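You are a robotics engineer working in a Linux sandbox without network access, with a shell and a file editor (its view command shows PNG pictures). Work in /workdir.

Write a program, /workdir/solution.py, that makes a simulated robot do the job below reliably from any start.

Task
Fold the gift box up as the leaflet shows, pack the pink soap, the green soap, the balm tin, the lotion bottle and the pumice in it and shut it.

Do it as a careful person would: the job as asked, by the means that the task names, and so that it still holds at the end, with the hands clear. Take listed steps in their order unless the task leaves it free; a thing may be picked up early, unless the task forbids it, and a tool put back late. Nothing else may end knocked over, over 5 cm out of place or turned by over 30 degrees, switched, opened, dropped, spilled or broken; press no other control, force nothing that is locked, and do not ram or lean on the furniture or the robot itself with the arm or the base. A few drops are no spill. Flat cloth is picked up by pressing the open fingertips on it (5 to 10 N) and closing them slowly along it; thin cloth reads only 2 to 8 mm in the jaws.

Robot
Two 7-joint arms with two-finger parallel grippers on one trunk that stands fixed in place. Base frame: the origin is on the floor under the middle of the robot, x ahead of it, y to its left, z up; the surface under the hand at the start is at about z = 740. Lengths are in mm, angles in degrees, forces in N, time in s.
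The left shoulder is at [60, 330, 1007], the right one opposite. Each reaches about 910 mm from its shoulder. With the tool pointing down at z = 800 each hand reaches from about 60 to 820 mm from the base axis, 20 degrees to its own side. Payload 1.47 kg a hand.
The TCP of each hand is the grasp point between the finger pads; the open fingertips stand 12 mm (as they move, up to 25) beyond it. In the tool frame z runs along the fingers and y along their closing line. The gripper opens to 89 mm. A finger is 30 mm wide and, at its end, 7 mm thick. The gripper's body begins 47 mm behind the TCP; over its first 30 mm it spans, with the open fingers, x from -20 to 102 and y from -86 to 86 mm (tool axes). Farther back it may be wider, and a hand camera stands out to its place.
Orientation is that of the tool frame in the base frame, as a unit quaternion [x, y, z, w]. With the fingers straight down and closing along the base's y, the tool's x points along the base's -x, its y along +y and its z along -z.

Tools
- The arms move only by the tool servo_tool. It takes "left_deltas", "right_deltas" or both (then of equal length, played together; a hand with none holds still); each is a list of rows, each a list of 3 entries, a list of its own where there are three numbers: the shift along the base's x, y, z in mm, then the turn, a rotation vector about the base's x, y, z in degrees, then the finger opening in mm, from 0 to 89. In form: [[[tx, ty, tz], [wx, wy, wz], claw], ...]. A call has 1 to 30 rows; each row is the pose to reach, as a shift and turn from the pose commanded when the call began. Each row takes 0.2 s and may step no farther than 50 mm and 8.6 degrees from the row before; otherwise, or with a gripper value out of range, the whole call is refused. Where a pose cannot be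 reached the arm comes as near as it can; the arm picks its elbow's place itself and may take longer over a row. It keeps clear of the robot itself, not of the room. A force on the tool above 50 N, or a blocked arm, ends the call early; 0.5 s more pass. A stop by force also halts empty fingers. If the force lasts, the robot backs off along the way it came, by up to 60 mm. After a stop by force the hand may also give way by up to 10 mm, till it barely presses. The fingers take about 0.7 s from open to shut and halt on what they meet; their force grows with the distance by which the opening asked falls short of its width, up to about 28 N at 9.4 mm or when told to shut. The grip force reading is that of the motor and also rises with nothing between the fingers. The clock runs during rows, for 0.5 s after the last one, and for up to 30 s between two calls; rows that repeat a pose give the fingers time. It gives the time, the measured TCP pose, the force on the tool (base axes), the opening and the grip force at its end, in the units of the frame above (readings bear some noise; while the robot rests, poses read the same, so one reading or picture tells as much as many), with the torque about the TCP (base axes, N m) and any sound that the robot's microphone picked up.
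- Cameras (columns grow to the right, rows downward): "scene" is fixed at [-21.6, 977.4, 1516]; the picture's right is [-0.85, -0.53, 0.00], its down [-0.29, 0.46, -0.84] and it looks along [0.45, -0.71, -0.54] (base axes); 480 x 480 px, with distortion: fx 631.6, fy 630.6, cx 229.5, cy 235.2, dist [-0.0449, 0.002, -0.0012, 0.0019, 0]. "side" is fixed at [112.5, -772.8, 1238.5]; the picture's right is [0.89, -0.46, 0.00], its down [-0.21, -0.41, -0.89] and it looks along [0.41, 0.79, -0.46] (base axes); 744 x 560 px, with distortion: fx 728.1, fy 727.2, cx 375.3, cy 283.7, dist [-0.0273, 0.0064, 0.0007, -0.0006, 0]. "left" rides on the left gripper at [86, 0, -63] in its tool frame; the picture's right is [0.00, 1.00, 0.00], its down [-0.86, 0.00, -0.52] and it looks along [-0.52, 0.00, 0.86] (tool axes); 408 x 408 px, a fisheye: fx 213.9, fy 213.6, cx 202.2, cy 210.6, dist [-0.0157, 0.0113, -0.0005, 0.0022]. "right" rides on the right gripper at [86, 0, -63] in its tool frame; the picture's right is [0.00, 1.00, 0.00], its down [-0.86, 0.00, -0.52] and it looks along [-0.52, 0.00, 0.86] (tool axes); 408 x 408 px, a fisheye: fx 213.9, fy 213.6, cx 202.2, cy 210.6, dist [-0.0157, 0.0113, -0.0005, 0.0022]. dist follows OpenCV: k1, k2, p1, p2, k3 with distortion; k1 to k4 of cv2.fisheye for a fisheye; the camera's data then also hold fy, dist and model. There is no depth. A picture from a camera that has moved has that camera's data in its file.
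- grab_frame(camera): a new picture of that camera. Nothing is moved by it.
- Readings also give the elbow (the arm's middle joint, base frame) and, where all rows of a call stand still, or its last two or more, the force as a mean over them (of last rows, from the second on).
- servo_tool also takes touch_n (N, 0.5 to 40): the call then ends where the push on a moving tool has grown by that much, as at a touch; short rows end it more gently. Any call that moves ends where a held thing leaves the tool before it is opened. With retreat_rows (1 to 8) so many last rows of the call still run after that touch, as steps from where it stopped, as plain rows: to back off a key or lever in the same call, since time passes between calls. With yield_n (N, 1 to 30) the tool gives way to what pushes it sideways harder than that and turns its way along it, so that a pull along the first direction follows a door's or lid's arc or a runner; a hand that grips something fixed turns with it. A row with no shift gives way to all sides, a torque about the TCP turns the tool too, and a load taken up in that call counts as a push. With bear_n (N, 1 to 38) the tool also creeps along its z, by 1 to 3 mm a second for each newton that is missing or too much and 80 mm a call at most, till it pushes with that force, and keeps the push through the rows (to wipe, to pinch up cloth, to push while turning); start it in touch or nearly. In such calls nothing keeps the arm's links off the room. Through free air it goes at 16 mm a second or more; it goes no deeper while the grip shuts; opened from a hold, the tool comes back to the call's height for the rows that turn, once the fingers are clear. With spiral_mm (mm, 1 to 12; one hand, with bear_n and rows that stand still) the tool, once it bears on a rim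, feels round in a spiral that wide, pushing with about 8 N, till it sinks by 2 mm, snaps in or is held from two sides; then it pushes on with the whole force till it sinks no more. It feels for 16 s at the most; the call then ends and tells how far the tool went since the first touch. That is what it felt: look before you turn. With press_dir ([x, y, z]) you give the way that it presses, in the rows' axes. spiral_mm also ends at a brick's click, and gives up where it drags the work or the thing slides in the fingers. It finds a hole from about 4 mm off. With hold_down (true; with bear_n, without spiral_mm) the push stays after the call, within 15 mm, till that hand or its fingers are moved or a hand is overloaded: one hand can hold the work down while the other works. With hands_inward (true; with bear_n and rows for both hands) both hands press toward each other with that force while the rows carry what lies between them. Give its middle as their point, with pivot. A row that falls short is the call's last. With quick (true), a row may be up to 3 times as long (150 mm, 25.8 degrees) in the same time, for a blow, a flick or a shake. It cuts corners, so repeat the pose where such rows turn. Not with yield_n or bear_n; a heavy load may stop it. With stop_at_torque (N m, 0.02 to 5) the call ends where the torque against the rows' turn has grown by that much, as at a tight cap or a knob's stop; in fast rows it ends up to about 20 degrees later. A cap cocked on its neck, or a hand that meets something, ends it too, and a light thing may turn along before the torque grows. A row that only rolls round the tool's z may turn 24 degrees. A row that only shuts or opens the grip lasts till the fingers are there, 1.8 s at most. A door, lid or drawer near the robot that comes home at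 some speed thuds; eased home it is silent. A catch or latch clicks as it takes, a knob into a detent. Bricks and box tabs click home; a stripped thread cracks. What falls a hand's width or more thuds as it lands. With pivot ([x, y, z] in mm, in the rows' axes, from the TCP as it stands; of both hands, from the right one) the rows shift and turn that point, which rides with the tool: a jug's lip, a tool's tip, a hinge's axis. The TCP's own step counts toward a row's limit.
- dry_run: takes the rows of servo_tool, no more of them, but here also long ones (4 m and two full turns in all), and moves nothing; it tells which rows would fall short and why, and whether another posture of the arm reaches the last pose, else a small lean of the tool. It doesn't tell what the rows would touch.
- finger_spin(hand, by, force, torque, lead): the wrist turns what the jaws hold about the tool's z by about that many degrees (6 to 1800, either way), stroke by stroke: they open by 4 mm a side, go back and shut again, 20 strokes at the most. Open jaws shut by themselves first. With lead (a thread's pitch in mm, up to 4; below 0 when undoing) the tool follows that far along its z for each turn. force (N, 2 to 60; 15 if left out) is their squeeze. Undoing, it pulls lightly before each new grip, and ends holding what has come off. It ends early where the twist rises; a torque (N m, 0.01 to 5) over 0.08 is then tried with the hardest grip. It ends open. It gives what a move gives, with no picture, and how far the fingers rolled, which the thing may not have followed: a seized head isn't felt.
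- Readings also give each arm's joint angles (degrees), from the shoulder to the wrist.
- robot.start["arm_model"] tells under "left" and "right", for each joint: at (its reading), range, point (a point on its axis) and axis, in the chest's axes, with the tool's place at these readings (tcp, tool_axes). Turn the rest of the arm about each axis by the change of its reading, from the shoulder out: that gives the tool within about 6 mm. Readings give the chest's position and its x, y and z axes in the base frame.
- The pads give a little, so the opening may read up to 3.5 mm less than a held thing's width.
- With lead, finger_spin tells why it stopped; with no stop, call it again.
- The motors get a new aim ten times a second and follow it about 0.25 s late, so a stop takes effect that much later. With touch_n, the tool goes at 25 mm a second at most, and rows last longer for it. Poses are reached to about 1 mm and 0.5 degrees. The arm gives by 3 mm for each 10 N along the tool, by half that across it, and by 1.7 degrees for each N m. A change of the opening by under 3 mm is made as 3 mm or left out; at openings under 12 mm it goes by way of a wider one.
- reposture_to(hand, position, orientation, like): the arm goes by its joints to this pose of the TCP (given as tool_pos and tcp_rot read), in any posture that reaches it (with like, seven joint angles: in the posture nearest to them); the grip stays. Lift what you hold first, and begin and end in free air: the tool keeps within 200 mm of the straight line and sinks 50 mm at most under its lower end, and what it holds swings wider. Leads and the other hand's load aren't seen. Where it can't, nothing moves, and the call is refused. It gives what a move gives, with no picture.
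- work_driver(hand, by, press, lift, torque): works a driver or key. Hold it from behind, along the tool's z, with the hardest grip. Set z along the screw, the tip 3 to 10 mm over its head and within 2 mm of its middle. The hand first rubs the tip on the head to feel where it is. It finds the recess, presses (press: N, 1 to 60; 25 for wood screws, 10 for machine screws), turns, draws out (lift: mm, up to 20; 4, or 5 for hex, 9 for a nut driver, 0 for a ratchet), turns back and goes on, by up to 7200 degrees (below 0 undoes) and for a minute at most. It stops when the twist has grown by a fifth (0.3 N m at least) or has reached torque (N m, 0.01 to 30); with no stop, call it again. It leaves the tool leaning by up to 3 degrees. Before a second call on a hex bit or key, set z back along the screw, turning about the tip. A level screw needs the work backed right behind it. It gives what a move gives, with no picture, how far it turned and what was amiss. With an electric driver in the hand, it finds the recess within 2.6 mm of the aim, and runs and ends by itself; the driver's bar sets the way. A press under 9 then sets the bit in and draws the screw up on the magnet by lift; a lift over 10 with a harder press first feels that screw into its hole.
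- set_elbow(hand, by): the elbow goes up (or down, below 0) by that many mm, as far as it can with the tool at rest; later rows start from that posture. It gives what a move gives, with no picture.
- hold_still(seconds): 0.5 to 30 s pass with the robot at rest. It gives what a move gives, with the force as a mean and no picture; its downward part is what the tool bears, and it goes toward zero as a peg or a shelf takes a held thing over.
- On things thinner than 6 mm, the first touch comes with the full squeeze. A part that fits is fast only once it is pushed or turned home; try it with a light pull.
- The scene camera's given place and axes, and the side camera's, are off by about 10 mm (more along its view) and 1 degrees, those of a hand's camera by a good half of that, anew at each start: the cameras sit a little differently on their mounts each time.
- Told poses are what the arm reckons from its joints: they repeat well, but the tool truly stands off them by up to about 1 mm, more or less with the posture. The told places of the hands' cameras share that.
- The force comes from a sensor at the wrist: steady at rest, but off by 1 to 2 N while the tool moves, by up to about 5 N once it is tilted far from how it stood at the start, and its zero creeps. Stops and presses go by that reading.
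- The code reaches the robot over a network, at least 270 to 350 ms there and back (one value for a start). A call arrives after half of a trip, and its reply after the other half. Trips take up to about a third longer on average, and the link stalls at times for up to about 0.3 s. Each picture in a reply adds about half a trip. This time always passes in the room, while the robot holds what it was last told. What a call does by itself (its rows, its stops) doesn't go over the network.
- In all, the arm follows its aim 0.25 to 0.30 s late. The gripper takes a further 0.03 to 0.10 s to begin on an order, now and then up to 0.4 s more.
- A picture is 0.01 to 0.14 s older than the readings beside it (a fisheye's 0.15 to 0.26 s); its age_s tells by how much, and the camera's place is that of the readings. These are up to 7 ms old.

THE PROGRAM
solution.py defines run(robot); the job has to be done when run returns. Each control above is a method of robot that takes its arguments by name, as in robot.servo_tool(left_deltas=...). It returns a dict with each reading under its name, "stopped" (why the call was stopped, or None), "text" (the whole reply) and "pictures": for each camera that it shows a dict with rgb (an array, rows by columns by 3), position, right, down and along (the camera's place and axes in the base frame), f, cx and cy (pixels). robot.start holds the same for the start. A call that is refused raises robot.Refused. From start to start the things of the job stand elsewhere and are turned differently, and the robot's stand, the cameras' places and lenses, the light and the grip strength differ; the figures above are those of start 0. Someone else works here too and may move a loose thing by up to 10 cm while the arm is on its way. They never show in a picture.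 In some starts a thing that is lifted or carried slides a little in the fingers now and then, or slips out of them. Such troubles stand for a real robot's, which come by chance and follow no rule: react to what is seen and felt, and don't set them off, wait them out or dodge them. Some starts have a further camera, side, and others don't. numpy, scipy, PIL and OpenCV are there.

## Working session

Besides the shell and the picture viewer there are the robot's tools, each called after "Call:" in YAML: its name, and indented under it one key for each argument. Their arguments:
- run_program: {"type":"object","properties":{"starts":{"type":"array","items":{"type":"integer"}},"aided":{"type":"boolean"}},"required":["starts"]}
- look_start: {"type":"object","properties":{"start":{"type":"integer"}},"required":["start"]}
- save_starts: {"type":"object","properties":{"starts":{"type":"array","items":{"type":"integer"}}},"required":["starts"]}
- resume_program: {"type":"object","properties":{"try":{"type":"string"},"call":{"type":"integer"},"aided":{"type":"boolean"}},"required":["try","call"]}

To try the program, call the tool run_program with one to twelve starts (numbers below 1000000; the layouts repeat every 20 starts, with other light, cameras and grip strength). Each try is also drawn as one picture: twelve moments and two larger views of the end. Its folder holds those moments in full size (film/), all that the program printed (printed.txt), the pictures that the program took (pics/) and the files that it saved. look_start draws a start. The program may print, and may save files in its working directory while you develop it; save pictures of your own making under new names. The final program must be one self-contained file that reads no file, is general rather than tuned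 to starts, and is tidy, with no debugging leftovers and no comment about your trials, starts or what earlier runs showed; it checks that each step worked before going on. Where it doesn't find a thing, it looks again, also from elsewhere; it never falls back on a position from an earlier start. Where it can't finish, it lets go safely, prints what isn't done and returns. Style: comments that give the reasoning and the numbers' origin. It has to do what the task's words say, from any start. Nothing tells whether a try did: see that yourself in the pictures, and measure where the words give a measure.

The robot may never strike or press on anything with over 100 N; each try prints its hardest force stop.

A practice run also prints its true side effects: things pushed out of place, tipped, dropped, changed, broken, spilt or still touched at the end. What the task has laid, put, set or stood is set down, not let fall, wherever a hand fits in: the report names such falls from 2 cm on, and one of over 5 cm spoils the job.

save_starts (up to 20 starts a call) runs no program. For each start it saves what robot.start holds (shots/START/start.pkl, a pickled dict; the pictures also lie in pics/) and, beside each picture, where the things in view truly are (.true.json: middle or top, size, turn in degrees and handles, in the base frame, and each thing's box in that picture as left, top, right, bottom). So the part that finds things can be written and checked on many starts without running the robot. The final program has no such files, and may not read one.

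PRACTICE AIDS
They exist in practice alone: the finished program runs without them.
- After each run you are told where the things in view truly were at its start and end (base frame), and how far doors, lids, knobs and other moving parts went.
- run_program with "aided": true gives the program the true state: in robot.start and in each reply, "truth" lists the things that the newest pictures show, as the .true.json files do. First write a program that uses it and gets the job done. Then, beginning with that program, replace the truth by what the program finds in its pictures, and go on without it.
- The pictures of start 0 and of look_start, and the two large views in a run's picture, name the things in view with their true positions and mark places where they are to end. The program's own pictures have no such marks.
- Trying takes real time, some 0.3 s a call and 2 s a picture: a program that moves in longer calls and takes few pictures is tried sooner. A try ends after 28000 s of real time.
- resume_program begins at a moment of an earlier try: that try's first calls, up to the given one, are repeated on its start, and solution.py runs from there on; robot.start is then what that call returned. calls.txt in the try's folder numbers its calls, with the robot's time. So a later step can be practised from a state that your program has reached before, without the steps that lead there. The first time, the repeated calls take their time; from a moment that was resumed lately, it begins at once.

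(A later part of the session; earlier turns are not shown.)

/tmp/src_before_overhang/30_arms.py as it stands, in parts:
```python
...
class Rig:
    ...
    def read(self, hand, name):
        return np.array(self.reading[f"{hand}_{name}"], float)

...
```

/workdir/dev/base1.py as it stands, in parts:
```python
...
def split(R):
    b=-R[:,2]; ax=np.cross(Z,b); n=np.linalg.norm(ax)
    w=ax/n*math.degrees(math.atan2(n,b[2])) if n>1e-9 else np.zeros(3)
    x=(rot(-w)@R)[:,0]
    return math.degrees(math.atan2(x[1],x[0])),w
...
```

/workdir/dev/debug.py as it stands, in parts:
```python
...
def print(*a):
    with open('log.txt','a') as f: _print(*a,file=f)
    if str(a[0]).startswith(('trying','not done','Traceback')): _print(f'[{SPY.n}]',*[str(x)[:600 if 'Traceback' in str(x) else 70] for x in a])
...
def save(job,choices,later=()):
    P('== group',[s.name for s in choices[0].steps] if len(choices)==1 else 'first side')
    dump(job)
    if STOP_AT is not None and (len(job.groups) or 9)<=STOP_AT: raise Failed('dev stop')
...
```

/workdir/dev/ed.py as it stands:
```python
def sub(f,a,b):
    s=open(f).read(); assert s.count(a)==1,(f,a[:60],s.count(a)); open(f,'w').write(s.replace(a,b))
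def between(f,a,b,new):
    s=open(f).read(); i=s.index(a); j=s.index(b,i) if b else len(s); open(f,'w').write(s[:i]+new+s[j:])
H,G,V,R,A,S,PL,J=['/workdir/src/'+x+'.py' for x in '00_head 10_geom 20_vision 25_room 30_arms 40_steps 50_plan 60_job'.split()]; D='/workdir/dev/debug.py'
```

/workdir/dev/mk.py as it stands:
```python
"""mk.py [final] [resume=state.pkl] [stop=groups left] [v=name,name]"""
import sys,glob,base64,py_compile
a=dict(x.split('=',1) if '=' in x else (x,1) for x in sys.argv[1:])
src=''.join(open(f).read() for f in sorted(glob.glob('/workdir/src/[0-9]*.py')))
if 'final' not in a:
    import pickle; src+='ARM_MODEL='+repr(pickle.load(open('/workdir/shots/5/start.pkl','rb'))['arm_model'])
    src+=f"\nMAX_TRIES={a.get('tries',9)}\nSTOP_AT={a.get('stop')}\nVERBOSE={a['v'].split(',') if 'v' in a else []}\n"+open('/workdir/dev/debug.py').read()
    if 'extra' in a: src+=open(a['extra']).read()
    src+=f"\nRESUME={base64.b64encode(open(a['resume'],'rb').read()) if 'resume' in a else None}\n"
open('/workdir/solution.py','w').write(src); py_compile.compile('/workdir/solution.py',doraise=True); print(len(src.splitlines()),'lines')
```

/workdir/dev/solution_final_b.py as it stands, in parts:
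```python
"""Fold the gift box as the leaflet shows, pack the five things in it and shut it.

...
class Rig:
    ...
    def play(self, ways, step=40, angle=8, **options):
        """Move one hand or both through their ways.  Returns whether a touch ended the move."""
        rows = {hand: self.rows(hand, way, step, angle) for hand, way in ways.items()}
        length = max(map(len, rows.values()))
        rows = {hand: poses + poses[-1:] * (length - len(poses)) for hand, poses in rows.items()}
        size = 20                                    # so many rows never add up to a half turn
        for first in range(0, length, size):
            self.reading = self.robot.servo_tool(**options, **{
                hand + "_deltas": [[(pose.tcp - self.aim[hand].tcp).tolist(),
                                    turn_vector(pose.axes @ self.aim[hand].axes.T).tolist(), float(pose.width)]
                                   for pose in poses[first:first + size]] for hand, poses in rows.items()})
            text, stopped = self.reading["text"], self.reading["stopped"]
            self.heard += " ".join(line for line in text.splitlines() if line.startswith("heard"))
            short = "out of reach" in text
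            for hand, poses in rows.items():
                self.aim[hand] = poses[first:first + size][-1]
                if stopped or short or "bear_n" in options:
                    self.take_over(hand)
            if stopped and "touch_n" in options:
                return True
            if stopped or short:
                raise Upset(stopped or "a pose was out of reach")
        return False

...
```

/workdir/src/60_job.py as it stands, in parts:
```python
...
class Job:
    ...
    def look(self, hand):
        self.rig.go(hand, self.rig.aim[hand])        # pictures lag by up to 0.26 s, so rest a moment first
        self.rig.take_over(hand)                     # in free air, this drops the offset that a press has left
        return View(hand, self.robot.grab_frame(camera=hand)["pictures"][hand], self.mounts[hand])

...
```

```bash
cd /workdir && for d in runs/0[5-8]*_start*; do [ -f $d/log.txt ] && grep -q "step lid" $d/log.txt && awk -v d=$d '/step lid/{n=0;f=1} f&&/l tip.*\| r tip/&&!/upset/{n++; if(n==2||n==3||n==4){s=""; for(i=1;i<=NF;i++) if($i~/^(bw|li|lw|rw)=/) s=s" "$i; o=o" |"s}} f&&/see2/{s=""; for(i=1;i<=NF;i++) if($i~/^(bw|li)=/) s=s" "$i; print d,o,"=>",s; o="";f=0}' $d/log.txt; done | cut -c6- | tail -50; for r in 084_start133 084_start134; do python3 - <<EOF
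import re
for l in open('/workdir/runs/$r/log.txt'):
    for m in re.finditer(r'F \[([^\]]*)\]',l):
        v=[float(x) for x in m.group(1).split()]
        if sum(x*x for x in v)**.5>36: print(l[:150].rstrip())
EOF
done
```

```text
056_start18  | bw=68 li=27 lw=97 rw=90 | bw=68 li=53 lw=97 rw=89 | bw=68 li=53 lw=87 rw=86 =>  bw=92/91 li=52/52
056_start19  | bw=42 rw=91 li=28 lw=95 | bw=42 rw=92 li=53 lw=96 | bw=42 rw=54 li=53 lw=55 =>  bw=42/42 li=21/21
056_start19  | bw=42 rw=93 li=40 lw=93 | bw=42 rw=94 li=62 lw=93 | bw=42 rw=87 li=62 lw=87 =>  bw=90/91 li=62/62
056_start20  | bw=68 li=30 lw=94 rw=93 | bw=68 li=59 lw=95 rw=94 | bw=68 li=59 lw=87 rw=87 =>  bw=90/91 li=60/60
056_start22  | bw=68 rw=95 li=29 lw=95 | bw=68 rw=94 li=58 lw=96 | bw=68 rw=86 li=58 lw=87 =>  bw=90/91 li=59/58
056_start28  | bw=76 lw=94 li=28 rw=94 | bw=76 lw=94 li=56 rw=94 | bw=76 lw=87 li=56 rw=86 =>  bw=89/91 li=58/56
056_start30  | bw=75 li=29 lw=95 rw=92 | bw=75 li=58 lw=95 rw=92 | bw=75 li=58 lw=87 rw=86 =>  bw=90/75 li=58/58
056_start33  | bw=73 li=28 lw=93 rw=94 | bw=73 li=55 lw=93 rw=94 | bw=73 li=55 lw=87 rw=86 =>  bw=90/90 li=54/55
061_start21  | bw=68 li=31 lw=96 rw=93 | bw=68 li=66 lw=98 rw=95 | bw=68 li=66 lw=87 rw=87 =>  bw=89/91 li=67/66
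061_start21  =>  bw=90/90 li=73/74
061_start21  =>  bw=90/89 li=73/75
061_start21  =>  bw=89/89 li=74/76
061_start36  | bw=68 rw=90 lw=96 li=26 | bw=68 rw=92 lw=97 li=60 | bw=68 rw=86 lw=87 li=60 =>  bw=89/91 li=59/58
061_start38  | bw=73 li=29 lw=96 rw=95 | bw=73 li=63 lw=96 rw=97 | bw=73 li=63 lw=87 rw=87 =>  bw=90/91 li=63/62
061_start40  | bw=77 li=26 lw=92 rw=97 | bw=77 li=56 lw=91 rw=97 | bw=77 li=56 lw=91 rw=57 =>  bw=43/44 li=26/24
061_start40  | bw=44 li=40 lw=92 rw=96 | bw=44 li=68 lw=94 rw=98 | bw=44 li=68 lw=87 rw=87 =>  bw=90/91 li=68/68
061_start49  | bw=68 rw=92 li=30 lw=94 | bw=68 rw=94 li=67 lw=96 | bw=68 rw=87 li=67 lw=87 =>  bw=91/90 li=66/67
061_start53  | bw=66 rw=91 li=29 lw=94 | bw=66 rw=92 li=64 lw=96 | bw=66 rw=87 li=64 lw=87 =>  bw=91/91 li=64/64
064_start23  | bw=66 li=26 lw=97 rw=90 | bw=66 li=61 lw=98 rw=93 | bw=66 li=61 lw=87 rw=86 =>  bw=90/91 li=61/60
064_start24  | bw=69 lw=94 li=29 rw=90 | bw=69 lw=97 li=64 rw=93 | bw=69 lw=88 li=64 rw=87 =>  bw=91/91 li=63/64
064_start25  | rw=91 bw=70 li=32 lw=93 | rw=94 bw=70 li=69 lw=97 | rw=87 bw=70 li=69 lw=87 =>  bw=90/91 li=70/69
064_start26  | bw=75 lw=96 li=26 rw=92 | bw=75 lw=92 li=26 rw=90 | bw=75 lw=92 li=26 rw=90 =>  bw=48/43 li=13/20
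064_start26  | bw=43 lw=92 li=38 rw=93 | bw=43 lw=94 li=66 rw=95 | bw=43 lw=87 li=66 rw=87 =>  bw=90/91 li=67/66
064_start41  | bw=68 rw=91 li=30 lw=94 | bw=68 rw=94 li=66 lw=96 | bw=68 rw=87 li=66 lw=88 =>  bw=90/91 li=67/66
064_start62  | bw=73 rw=93 li=28 lw=94 | bw=73 rw=95 li=61 lw=97 | bw=73 rw=87 li=61 lw=87 =>  bw=91/91 li=61/61
064_start68  | bw=67 rw=91 li=28 lw=98 | bw=67 rw=95 li=62 lw=97 | bw=67 rw=87 li=62 lw=87 =>  bw=91/91 li=61/61
064_start69  | bw=72 rw=94 li=29 lw=94 | bw=72 rw=96 li=64 lw=95 | bw=72 rw=87 li=64 lw=87 =>  bw=91/91 li=64/64
067_start27  | bw=41 lw=92 li=27 rw=94 | bw=41 lw=95 li=62 rw=96 | bw=41 lw=88 li=62 rw=87 =>  bw=91/41 li=61/62
067_start31  | bw=85 rw=94 li=28 lw=95 | bw=85 rw=94 li=61 lw=97 | bw=85 rw=86 li=61 lw=87 =>  bw=91/91 li=60/61
067_start32  | bw=68 li=30 lw=94 rw=94 | bw=68 li=66 lw=96 rw=96 | bw=68 li=66 lw=87 rw=87 =>  bw=89/91 li=67/66
067_start34  | bw=79 li=27 lw=95 rw=91 | bw=79 li=58 lw=96 rw=92 | bw=79 li=58 lw=87 rw=86 =>  bw=89/91 li=59/57
067_start35  | bw=68 li=29 rw=95 lw=93 | bw=68 li=64 rw=97 lw=95 | bw=68 li=64 rw=87 lw=87 =>  bw=90/91 li=64/64
067_start37  | bw=69 lw=96 li=30 rw=92 | bw=69 lw=98 li=66 rw=95 | bw=69 lw=87 li=66 rw=87 =>  bw=90/91 li=66/66
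067_start39  | bw=67 li=27 lw=96 rw=94 | bw=67 li=61 lw=97 rw=94 | bw=67 li=61 lw=87 rw=86 =>  bw=91/91 li=59/60
067_start50  | rw=92 bw=67 li=29 lw=94 | rw=94 bw=67 li=66 lw=97 | rw=87 bw=67 li=66 lw=88 =>  bw=91/67 li=65/65
073_start37  | lw=99 rw=89 li=30 bw=69 | lw=99 rw=94 li=66 bw=69 | lw=87 rw=87 li=65 bw=69 =>  bw=90/91 li=65/65
074_start37  | lw=98 rw=88 li=30 bw=69 | lw=98 rw=94 li=63 bw=69 | lw=87 rw=87 li=63 bw=69 =>  bw=91/91 li=62/63
081_start113  | bw=67 rw=92 li=28 lw=95 | bw=67 rw=93 li=60 lw=97 | bw=67 rw=90 li=60 lw=87 =>  bw=91/91 li=60/60
081_start114  | bw=68 li=29 lw=97 rw=89 | bw=68 li=63 lw=98 rw=93 | bw=68 li=63 lw=87 rw=87 =>  bw=92/91 li=63/64
081_start118  | rw=93 bw=85 li=29 lw=96 | rw=94 bw=85 li=63 lw=96 | rw=87 bw=85 li=63 lw=87 =>  bw=90/91 li=63/63
084_start125  | bw=67 rw=93 li=27 lw=93 | bw=67 rw=95 li=61 lw=96 | bw=67 rw=87 li=61 lw=86 =>  bw=90/91 li=61/61
084_start127  | bw=69 lw=97 li=27 rw=89 | bw=69 lw=98 li=62 rw=93 | bw=69 lw=88 li=62 rw=87 =>  bw=90/69 li=62/62
084_start130  | bw=75 li=28 lw=92 rw=95 | bw=75 li=63 lw=95 rw=97 | bw=75 li=63 lw=87 rw=87 =>  bw=90/75 li=63/64
084_start131  | bw=68 rw=90 li=27 lw=96 | bw=68 rw=93 li=62 lw=97 | bw=68 rw=87 li=62 lw=87 =>  bw=90/91 li=61/61
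084_start133  | bw=41 rw=88 li=27 lw=98 | bw=41 rw=91 li=59 lw=98 | bw=41 rw=53 li=59 lw=98 =>  bw=48/45 li=21/26
084_start133  | bw=45 rw=91 li=42 lw=96 | bw=45 rw=93 li=69 lw=98 | bw=45 rw=87 li=69 lw=87 =>  bw=90/91 li=67/68
084_start134  | bw=42 li=27 lw=95 rw=92 | bw=42 li=60 lw=97 rw=93 | bw=42 li=60 lw=56 rw=54 =>  bw=44/45 li=27/26
084_start134  | bw=46 li=41 lw=94 rw=92 | bw=46 li=69 lw=97 rw=96 | bw=46 li=69 lw=87 rw=87 =>  bw=90/91 li=69/69
084_start135  | bw=69 rw=89 li=32 lw=94 | bw=69 rw=93 li=69 lw=97 | bw=69 rw=87 li=69 lw=87 =>  bw=90/91 li=70/69
084_start138  | bw=70 li=30 lw=95 rw=90 | bw=70 li=67 lw=98 rw=92 | bw=70 li=67 lw=87 rw=87 =>  bw=89/91 li=67/66
```

```bash
cd /workdir && for r in 084_start133 084_start134 084_start125 084_start131 084_start138; do echo == $r; grep -B3 "== group \[.lid" runs/$r/log.txt | cut -c1-200 | grep "see2"; awk '/== group \[.lid/{f=1} f&&/see2/{print; exit}' runs/$r/log.txt | cut -c1-200; done; grep -c . runs/084_start133/calls.txt; grep -v "servo_tool$\|grab_frame$\|reposture_to$\|hold_still$" runs/084_start133/calls.txt | head; ls runs/084_start133/film
```

```text
== 084_start133
[485 1020s]   see2 625/634 box [335.  198.5] -84.5 err [ 0.3 -2. ] 0.5 bw=41/41 fl=103/103 lbe=97/94 lw=46/46 rbe=96/95 rw=54/51
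[506 1065s]   see2 611/630 box [312.6 196.2] -86.5 err [ 0.7 -1.4] 0.5 bw=48/45 li=21/26 fl=103/103 lbe=97/94 lw=88/57 rbe=96/95 rw=88/53
== 084_start134
[524 1132s]   see2 582/638 box [360.4 138.7] -85.3 err [ 0.2 -1.6] 0.7 bw=42/42 fl=105/103 lbe=97/94 lw=46/46 rbe=96/94 rw=52/52
[545 1177s]   see2 567/581 box [337.9 137.9] -86.3 err [-0.9 -1. ] 0.7 bw=44/45 li=27/26 fl=105/103 lbe=97/94 lw=88/56 rbe=96/94 rw=88/54
== 084_start125
[555 1255s]   see2 574/633 box [374.2 202.4] -86.8 err [-0.4  0.2] -0.8 bw=39/39 fl=105/103 lbe=97/94 lw=49/48 rbe=90/93 rw=54/52
[576 1306s]   see2 375/375 box [351.1 201.6] -87.1 err [-0.6  0.1] -0.1 bw=90/91 li=61/61 fl=105/103 lbe=97/94 lw=88/86 rbe=90/93 rw=88/87
== 084_start131
[543 1163s]   see2 557/644 box [370.5 222.2] -85.9 err [ 1.7 -2.6] 0.1 bw=39/40 fl=104/103 lbe=98/93 lw=48/47 rbe=90/95 rw=54/52
[564 1213s]   see2 373/385 box [346.1 218.6] -86.9 err [ 1.3 -3. ] 0.1 bw=90/91 li=61/61 fl=104/103 lbe=98/95 lw=88/87 rbe=90/95 rw=88/87
== 084_start138
[496 1085s]   see2 593/615 box [365.7 201.7] -84.4 err [ 0.1 -2.3] 0.6 bw=39/41 fl=106/103 lbe=89/94 lw=46/45 rbe=96/95 rw=53/51
[516 1132s]   see2 337/362 box [340.7 198.8] -84.9 err [-0.  -2.3] 0.1 bw=89/91 li=67/66 fl=106/103 lbe=89/95 lw=88/87 rbe=96/95 rw=88/87
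546
00_0s.png
01_36s.png
02_84s.png
03_123s.png
04_174s.png
05_255s.png
06_400s.png
07_555s.png
08_721s.png
09_845s.png
10_989s.png
11_1143s.png
```

```bash
cd /workdir && cat > solution.py <<'EOF'
import numpy as np
from PIL import Image
def run(robot):
    T={}; ims=[]
    for c in ('scene','side','left','right'):
        try: o=robot.grab_frame(camera=c)
        except robot.Refused: continue
        ims.append(o['pictures'][c]['rgb'])
        for t in o['truth']: T[t['name'].replace('gift box ','')]=t
    print({k:t['now'] for k,t in T.items() if 'now' in t}); print(T['gift box'])
    H=max(i.shape[0] for i in ims)
    Image.fromarray(np.hstack([np.pad(i,((0,H-i.shape[0]),(0,0),(0,0))) for i in ims])).save('all.png')
EOF
```

```text
(no output)
```

Call:
resume_program:
  try: "084_start134"
  call: 534
  aided: true

```text
start 134: the program ran to its end; ended at 1162 s after 4 calls; force stops 1, the hardest at 50 N; side effects: gift box right dust is still touched; gift box left dust is still touched; picture: runs/085_start134/film.png
truly, at the start (base frame, mm): gift box middle [475.0, 157.0, 741.0], turned -17.0 degrees; pink soap middle [526.0, -119.0, 759.0], turned -155.0 degrees; gift box inside top [476.0, 159.0, 743.0], turned -17.0 degrees; green soap middle [452.0, -242.0, 759.0], turned -155.0 degrees; balm tin middle [416.0, -165.0, 758.0], turned -155.0 degrees; lotion bottle middle [556.0, -193.0, 759.0], turned -155.0 degrees; pumice middle [585.0, -268.0, 759.0], turned -155.0 degrees; gift box front wall middle [447.0, 63.0, 741.0], turned to -0.0 degrees (shut 90.0, open 0.0); gift box wall top middle [439.0, 37.0, 741.0], turned to -0.0 degrees (shut 90.0, open 0.0); gift box inner wall middle [431.0, 11.0, 741.0], turned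 to -0.0 degrees (shut 90.0, open 0.0); gift box left front ear middle [331.0, 97.0, 741.0], turned to -0.0 degrees (shut 90.0, open 0.0); gift box left side middle [360.0, 192.0, 741.0], turned to 0.0 degrees (shut 90.0, open 0.0); gift box fittings board middle [501.0, -230.0, 744.0], turned -155.0 degrees; gift box right front ear middle [561.0, 27.0, 741.0], turned to -0.0 degrees (shut 90.0, open 0.0); gift box right side middle [591.0, 122.0, 741.0], turned to 0.0 degrees (shut 90.0, open 0.0); gift box back wall middle [504.0, 251.0, 741.0], turned to -0.0 degrees (shut 90.0, open 0.0)
truly, at the end (base frame, mm): gift box middle [339.0, 138.0, 741.0], turned -86.0 degrees; pink soap middle [314.0, 192.0, 753.0], turned 4.0 degrees; green soap middle [316.0, 137.0, 753.0], turned 3.0 degrees; pumice middle [323.0, 82.0, 753.0], turned 4.0 degrees; gift box right lid wing middle [347.0, 47.0, 810.0], turned to 93.3 degrees (shut 90.0, open 0.0); gift box left lid wing middle [336.0, 228.0, 810.0], turned to 96.6 degrees (shut 90.0, open 0.0); gift box right side middle [345.0, 41.0, 766.0], turned to 88.6 degrees (shut 90.0, open 0.0); gift box left side middle [333.0, 235.0, 766.0], turned to 89.1 degrees (shut 90.0, open 0.0); gift box lid flap middle [288.0, 135.0, 840.0], turned to 103.1 degrees (shut 90.0, open 0.0); gift box lid middle [353.0, 139.0, 824.0], turned to 59.4 degrees (shut 90.0, open 0.0); gift box right back ear middle [412.0, 72.0, 766.0], turned to 94.1 degrees (shut 90.0, open 0.0); gift box wall top middle [268.0, 133.0, 790.0], turned to 78.0 degrees (shut 90.0, open 0.0); gift box inner wall middle [272.0, 134.0, 767.0], turned to 100.9 degrees (shut 90.0, open 0.0); gift box front wall middle [265.0, 133.0, 766.0], turned to 89.5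 degrees (shut 90.0, open 0.0); gift box back wall middle [413.0, 143.0, 766.0], turned to 90.6 degrees (shut 90.0, open 0.0); gift box fittings board middle [501.0, -230.0, 744.0], turned -155.0 degrees
truly, parts that move: gift box front wall turns from 90 (shut) to 0 (open) degrees: -0 at the start, -0.1 to 90.6 on the way, 89.5 at the end; gift box wall top turns from 90 (shut) to 0 (open) degrees: -0 at the start, -0 to 79.7 on the way, 78 at the end; gift box inner wall turns from 90 (shut) to 0 (open) degrees: -0 at the start, -0 to 121.2 on the way, 100.9 at the end; gift box left front ear turns from 90 (shut) to 0 (open) degrees: -0 at the start, -11.4 to 157.3 on the way, 89.6 at the end; gift box left side turns from 90 (shut) to 0 (open) degrees: 0 at the start, 0 to 140 on the way, 89.1 at the end; gift box right front ear turns from 90 (shut) to 0 (open) degrees: -0 at the start, -8.4 to 157.3 on the way, 89.6 at the end; gift box right side turns from 90 (shut) to 0 (open) degrees: 0 at the start, 0 to 138.5 on the way, 88.6 at the end; gift box back wall turns from 90 (shut) to 0 (open) degrees: -0 at the start, -0.4 to 90.6 on the way, 90.6 at the end
{'right lid wing': 93.3, 'left lid wing': 96.6, 'right side': 88.6, 'left side': 89.1, 'left front ear': 89.6, 'right front ear': 89.6, 'lid flap': 103.1, 'lid': 59.4, 'right back ear': 94.1, 'wall top': 78.0, 'inner wall': 100.9, 'front wall': 89.5, 'back wall': 90.6}
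{'name': 'gift box', 'centre': [339.0, 138.0, 741.0], 'size': [193.0, 148.0, 3.0], 'yaw': -86.0, 'tilt': 0, 'foot_top_z': [740.0, 743.0]}
```

```bash
cd /workdir && awk -F'[][ ]' '$2>=95 && $2<=132' runs/084_start134/log.txt | cut -c1-210; grep -n "stop" runs/084_start133/printed.txt runs/084_start133/calls.txt | head; ls runs/084_start133/ runs/084_start133/pics | head -40
```

```text
[95 227s]        l tip [-166.3   -0.5    8.6] F [-0.   0.2 -0.2] w 0.0 e4  rfe=-1 rs=82 rbe=-1
[96 229s]        l tip [-166.2   -0.3    0.6] F [-0.   0.2  0.1] w 0.0 e5 ['touch_n'] rfe=-1 rs=82 rbe=-1
[97 231s]        l tip [-159.1    0.8    0.5] F [-8.6 -0.4  4. ] w 0.0 e6  rfe=-1 rs=82 rbe=-1
[98 232s]        l tip [-159.1    0.8    0.6] F [-12.7   1.1   3.7] w 0.0 e7  rfe=-1 rs=82 rbe=-1
[99 233s]        l tip [-158.8    0.5    2.2] F [-11.7   2.5  -0.4] w 0.0 e6  ls=2 rfe=-1 rs=82 rbe=-1
[100 235s]        l tip [-158.5    0.3    6.3] F [-11.3   1.7  -1.1] w 0.0 e6  ls=7 rfe=-1 rs=82 rbe=-1
[101 236s]        l tip [-156.4    0.1   12.5] F [-13.6   1.7  -1. ] w 0.0 e5  ls=14 rfe=-1 rs=82 rbe=-1
[102 238s]        l tip [-152.2    0.3   23. ] F [-15.1  -1.2   2.3] w 0.0 e3  ls=27 rfe=-1 rs=82 rbe=-1
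[103 239s]        l tip [-143.2    0.3   35. ] F [-12.9  -2.    7.2] w 0.0 e2  ls=46 rfe=-1 rs=82 rbe=-1
[104 241s]        l tip [-130.4    0.6   44.5] F [-7.8 -1.9  7.7] w 0.0 e1  ls=65 rfe=-1 rs=82 rbe=-1
[105 243s]        l tip [-124.1    1.3   44.3] F [-2.1  0.7 -1.3] w 0.0 e1 ['touch_n'] ls=68 rfe=-1 rs=82 rbe=-1
[106 244s]        l tip [-166.1    0.2   48. ] F [-0.1  0.3  0.1] w 0.0 e2  ls=35 rfe=-1 rs=82 rbe=-1
[107 246s]        l tip [-165.7    0.3   14.2] F [ 0.1  0.3 -0.2] w 0.0 e3  ls=35 rfe=-1 rs=82 rbe=-1
[108 249s]        l tip [-150.5    0.2   14.3] F [0.1 0.3 0.1] w 0.0 e4  ls=35 rfe=-1 rs=82 rbe=-1
[109 250s]        l tip [-148.2    0.3   19.2] F [0.4 0.1 0.3] w 0.0 e3  ls=35 rfe=-1 rs=82 rbe=-1
[110 252s]        l tip [-137.7    0.3   28.2] F [-2.7  0.2  0.8] w 0.0 e2  ls=48 rfe=-1 rs=82 rbe=-1
[111 253s]        l tip [-127.2   -0.4   36.6] F [-2.2  0.2 -0.6] w 0.0 e1  ls=62 rfe=-1 rs=82 rbe=-1
[112 254s]        l tip [-113.2    0.8   36.2] F [-2.2  0.5  0.4] w 0.0 e2 ['touch_n'] ls=63 rfe=-1 rs=82 rbe=-1
[113 257s]        l tip [-85.3   0.   25.5] F [-2.5  0.5  0.5] w 0.0 e7  ls=61 rfe=-1 rs=82 rbe=-1
[114 260s]        l tip [-79.3  -0.4  17.2] F [-3.2 -0.4  1.4] w 0.0 e9 ['bear_n'] ls=65 rfe=-1 rs=82 rbe=-1
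[116 272s]        l tip [-166.3    0.5   35.4] F [0.1 0.5 0. ] w 0.0 e1  ls=35 rfe=-1 rs=82 rbe=-1
[117 274s]        l tip [-141.4 -102.7  115.6] F [ 0.   0.  -0.1] w 0.0 e12  ls=35 rfe=-1 rs=82 rbe=-1
[118 275s]        l tip [-141.2 -102.7  115.4] F [ 0.4  0.2 -0.1] w 0.0 e11  ls=35 rfe=-1 rs=82 rbe=-1
[119 275s]   see1 134/143 box [492.6 111.1] -72.6 err [-0.9  0.9] 0.4 ls=83/35 rs=83/82
[119 275s]   at upset l tip [-198.1 -103.7  115.4] F [ 0.4  0.2 -0.1] w 0.0 e11 | r tip [-21.3  -5.8   8.6] F [ 0.7 -0.   3.6] w 0.0 e108
[128 288s]   jump right 0 off 65
[129 291s]   see2 499/503 box [491.9 110.8] -72.7 err [-0.8  0.1] 0.3 ls=34/35 lbe=7/0 rs=83/82
[129 291s]   spare 4
[129 291s]   carry_out
[130 293s]   jump right 30 off 101
runs/084_start133/:
calls.txt
film
film.png
log.txt
pics
printed.txt
solution.py
state_031.pkl
state_072.pkl
state_125.pkl
state_159.pkl
state_172.pkl
state_237.pkl
state_250.pkl
state_313.pkl
state_354.pkl
state_382.pkl
state_401.pkl
state_420.pkl
state_438.pkl
state_455.pkl
state_473.pkl
state_485.pkl
state_514.pkl

runs/084_start133/pics:
000_left.json
000_left.png
000_right.json
000_right.png
000_scene.json
000_scene.png
000_side.json
000_side.png
005_left.json
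005_left.png
010_left.json
010_left.png
014_left.json
```

```bash
cd /workdir && grep "touch_n\|step \|hold " runs/084_start133/log.txt | cut -c1-125 | sed 's/  */ /g'
```

```text
[36 89s] r tip [30.5 0. 17.1] F [-0.5 -0.3 0.5] w 0.0 e99 ['touch_n'] 
[37 91s] r tip [30.7 0.5 9.2] F [-0.7 -0.1 0.5] w 0.0 e99 ['touch_n'] 
[38 93s] hold r tip [28.7 2.4 8.5] F [ 0.2 -0.1 25.8] w 0.0 e97
[41 97s] step left side left
[43 102s] l tip [-166.4 0.3 0.9] F [-0.1 -0.5 0.2] w 0.0 e1 ['touch_n'] 
[51 115s] l tip [-124.6 0.2 43.9] F [-1.8 -0.2 -0.7] w 0.0 e13 ['touch_n'] ls=67 rs=1
[58 126s] l tip [-113.5 1.7 38.6] F [-3.7 0.2 2.1] w 0.0 e11 ['touch_n'] ls=81 rs=1
[78 172s] hold l tip [-30.3 0. 8.1] F [-0.1 2.6 19.5] w 0.0 e86
[81 175s] step right side right
[83 180s] r tip [166.2 -0.3 1.2] F [-0.2 0. 0.5] w 0.0 e1 ['touch_n'] ls=82 rs=1
[93 195s] r tip [114.6 0. 35.6] F [ 2.9 -0.3 1.4] w 0.0 e1 ['touch_n'] ls=82 rs=86
[100 216s] step right front ear right
[102 225s] r tip [ 68.1 -44.1 12.5] F [-0.5 -0.7 0.2] w 0.0 e6 ['touch_n'] ls=82 rs=79 rfe=156 rbe=-1
[106 232s] step right back ear right
[108 241s] r tip [68.1 47.4 12.1] F [-0.4 0.1 0.2] w 0.0 e12 ['touch_n'] ls=82 rs=80 rfe=81 rbe=156
[112 248s] step right side right
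[114 253s] r tip [113. -0.3 7.5] F [ 1. -0.4 -0.2] w 0.0 e11 ['touch_n'] ls=82 rs=92 rfe=81 rbe=81
[131 286s] hold r tip [28.7 1. 8.5] F [ 0. -1.6 23. ] w 0.0 e100
[134 289s] step left front ear left
[136 298s] l tip [-68.2 -45. 12.4] F [ 0.1 -0.8 0.2] w 0.0 e20 ['touch_n'] ls=77 rs=83 lfe=156 rfe=81 rbe=81
[140 304s] step left back ear left
[142 313s] l tip [-68.5 48.1 11.6] F [0.3 0.2 0. ] w 0.0 e2 ['touch_n'] ls=79 rs=83 lfe=81 rfe=81 rbe=81 lbe=154
[146 319s] step left side left
[148 324s] l tip [-112.9 0.9 7.3] F [-5.7 0. 0.1] w 0.0 e0 ['touch_n'] ls=91 rs=83 lfe=81 rfe=81 rbe=81 lbe=8
[178 385s] hold l tip [-0.3 47.7 9.6] F [-1.3 -1.3 28. ] w 0.0 e141
[182 395s] step front wall right
[182 395s] step inner wall right
[184 400s] r tip [ -0.8 -198.3 1.2] F [-0.6 -1. -0.2] w 0.0 e85 ['touch_n'] ls=82 rs=83 lfe=81 rfe=81 rbe=81 lbe=
[194 414s] r tip [ -0. -146.3 35.6] F [-0.2 -4.3 1.8] w 0.0 e81 ['touch_n'] fw=4 wt=12 ls=82 rs=83 iw=66 lfe=81 r
[199 425s] r tip [ 0.6 -151.3 1.1] F [-0.5 -0.9 -0.3] w 0.0 e86 ['touch_n'] wt=3 ls=82 rs=83 iw=71 lfe=81 rfe=81 
[210 441s] r tip [ 0.6 -90.3 36. ] F [-0.6 -3.6 1. ] w 0.0 e81 ['touch_n'] fw=84 wt=3 ls=80 rs=83 iw=59 lfe=88 rfe=
[214 455s] r tip [ 24.4 -41.2 15.5] F [-3.1 12.1 9.2] w 0.0 e81 ['touch_n'] fw=90 wt=49 ls=80 rs=87 iw=116 lfe=90 rf
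[220 470s] l tip [-78.1 -69.6 57.3] F [-0.4 0.3 0.9] w 0.0 e86 ['touch_n'] fw=91 wt=58 ls=88 rs=88 iw=120 lfe=90 rf
[255 548s] hold r tip [ 38.1 173.9 10.8] F [ 0.3 -3. 32.7] w 0.0 e6
[258 552s] step flap left
[260 557s] l tip [ 0.2 322. 0.6] F [-0.4 -0.4 0.3] w 0.0 e30 ['touch_n'] rbe=80 lbe=80
[269 570s] l tip [ -1.7 284.8 40.2] F [-2.6 5.8 11.3] w 0.0 e29 ['touch_n'] rbe=80 lbe=80 fl=74
[276 582s] l tip [ 0.2 278.7 31.4] F [0. 3.1 1.8] w 0.0 e28 ['touch_n'] rbe=80 lbe=80 fl=85
[283 607s] step left wing left
[285 612s] l tip [-152.3 205. 1. ] F [-0.9 -0.3 2. ] w 0.0 e8 ['touch_n'] rbe=80 lbe=80 fl=103
[295 626s] l tip [-110.7 204.8 29.7] F [-4.3 0.1 2. ] w 0.0 e5 ['touch_n'] rbe=80 lbe=80 lw=86 fl=103
[300 633s] step left back ear left
[302 640s] l tip [-71.6 45.3 11.2] F [0.4 0.1 0.2] w 0.0 e2 ['touch_n'] rbe=80 lbe=164 lw=46 fl=103
[319 674s] hold l tip [-20.1 190.3 9.1] F [ 0.2 -0.3 28. ] w 0.0 e146
[322 678s] step right wing right
[324 683s] r tip [152.8 205.2 1.3] F [-0.5 -0.6 -0.5] w 0.0 e19 ['touch_n'] rbe=80 lbe=94 lw=46 fl=103
[334 698s] r tip [110.5 206.1 29.3] F [ 2.8 -0.8 1.4] w 0.0 e17 ['touch_n'] rbe=80 rw=84 lbe=94 lw=46 fl=103
[339 704s] step right back ear right
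[341 711s] r tip [70.3 45.1 12.1] F [-0.7 -0.4 -0.1] w 0.0 e17 ['touch_n'] rbe=166 rw=44 lbe=94 lw=46 fl=103
[360 752s] hold l tip [-33.5 -17.4 8.1] F [-1.2 1.5 9.8] w 0.0 e85
[363 757s] step back wall right
[382 804s] step packing right
[393 829s] r tip [209.6 17.8 11.6] F [-0.4 -0.7 -0.2] w 61.6 e8 ['touch_n'] bw=41 rbe=95 rw=51 lbe=94 lw=46 fl=103
[399 846s] r tip [-53.8 -20.1 4.1] F [-0.2 -0.6 -0.3] w 38.1 e24 ['touch_n'] bw=41 rbe=95 rw=51 lbe=94 lw=46 fl=103
[412 869s] r tip [354. 16.8 12. ] F [-0.6 -0.8 -0.5] w 62.1 e2 ['touch_n'] bw=41 rbe=95 rw=51 lbe=94 lw=46 fl=103
[418 886s] r tip [ 0.8 -18.7 3.9] F [-0.6 -0.9 0.2] w 38.1 e47 ['touch_n'] bw=41 rbe=95 rw=51 lbe=94 lw=46 fl=103
[430 906s] r tip [306.4 -53.5 12. ] F [-0.5 -0.7 -0.2] w 67.5 e2 ['touch_n'] bw=41 rbe=95 rw=51 lbe=94 lw=46 fl=103
[436 923s] r tip [-47.9 37.6 3.5] F [-0.9 -1.1 -0.2] w 43.2 e46 ['touch_n'] bw=41 rbe=95 rw=51 lbe=94 lw=46 fl=103
[448 944s] r tip [252.9 87. 12.4] F [-0.3 -0.9 0. ] w 56.0 e24 ['touch_n'] bw=41 rbe=95 rw=51 lbe=94 lw=46 fl=103
[453 957s] r tip [25.9 41.5 5.2] F [-0.7 -0.9 -0.3] w 32.0 e46 ['touch_n'] bw=41 rbe=95 rw=51 lbe=94 lw=46 fl=103
[465 978s] r tip [310.1 145.2 11.4] F [-0.2 -0.8 0. ] w 60.8 e38 ['touch_n'] bw=41 rbe=95 rw=51 lbe=94 lw=46 fl=103
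[471 996s] r tip [ 56.5 -16.6 3.6] F [-0.2 -0.9 -0.1] w 38.1 e101 ['touch_n'] bw=41 rbe=95 rw=51 lbe=94 lw=46 fl=103
[485 1020s] step lid right
[514 1075s] step lid right
```

```bash
cd /workdir && cat > /tmp/e3.py <<'EOF'
exec(open('/workdir/dev/ed.py').read())
sub(A,'''            if stopped and "touch_n" in options:
                return True
''','''            # A jolt may overload the holding hand instead, which then presses no more.
            if stopped and "touch_n" in options and f"({self.holder} hand)" not in stopped:
                return True
''')
EOF
python3 /tmp/e3.py; python3 dev/mk.py final && cp solution.py dev/solution_final_c.py; awk 'length>120' solution.py; python3 -m pyflakes solution.py 2>/dev/null; grep -h "stopped in row" runs/08*/printed.txt runs/07*/printed.txt | cut -c1-150 | sort | uniq -c | sort -rn | head
```

```text
1712 lines
      2 stopped in row 8 (right hand): the arm was
      1 trying again: stopped in row 8 (right hand): the arm was blocked; the commanded pose is now the measured one
      1 trying again: stopped in row 3 (left hand): the force on the tool passed its limit at 51 N (the readings are from after the stop); the commanded pose 
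      1 trying again: stopped in row 1 (left hand): the force on the tool passed its limit at 50 N (the readings are from after the stop); the commanded pose 
      1 stopped in row 1 (left hand): the force on the tool passed its limit at 50 N (the readings are from after the stop); the commanded pose is now the mea
      1 start {'rool_pos': [373.0, 164.5, 791.1], 'rt_force': [-0.5, 0.3, -0.4], 'r_torque': [-0.04, -0.07, 0.01], 'rt_width': 31.9} stopped in row 17 (right 
      1 start stopped in row 5 (right hand): the force on the tool changed by as much as was asked; the commanded pose now lies on the row's line, as far alon
      1 shut {'left_tool_pos': [323.1, 200.1, 770.6], 'left_contact_force': [0.5, 0.4, 1.2], 'left_torque': [0.0, 0.1, -0.0], 'right_tool_pos': [512.3, 49.4, 
      1 [460] trying again: stopped in row 11 (right hand): the held thing left the tool; the comm
      1 [306] trying again: stopped in row 8 (right hand): the arm was blocked; the commanded pose
```

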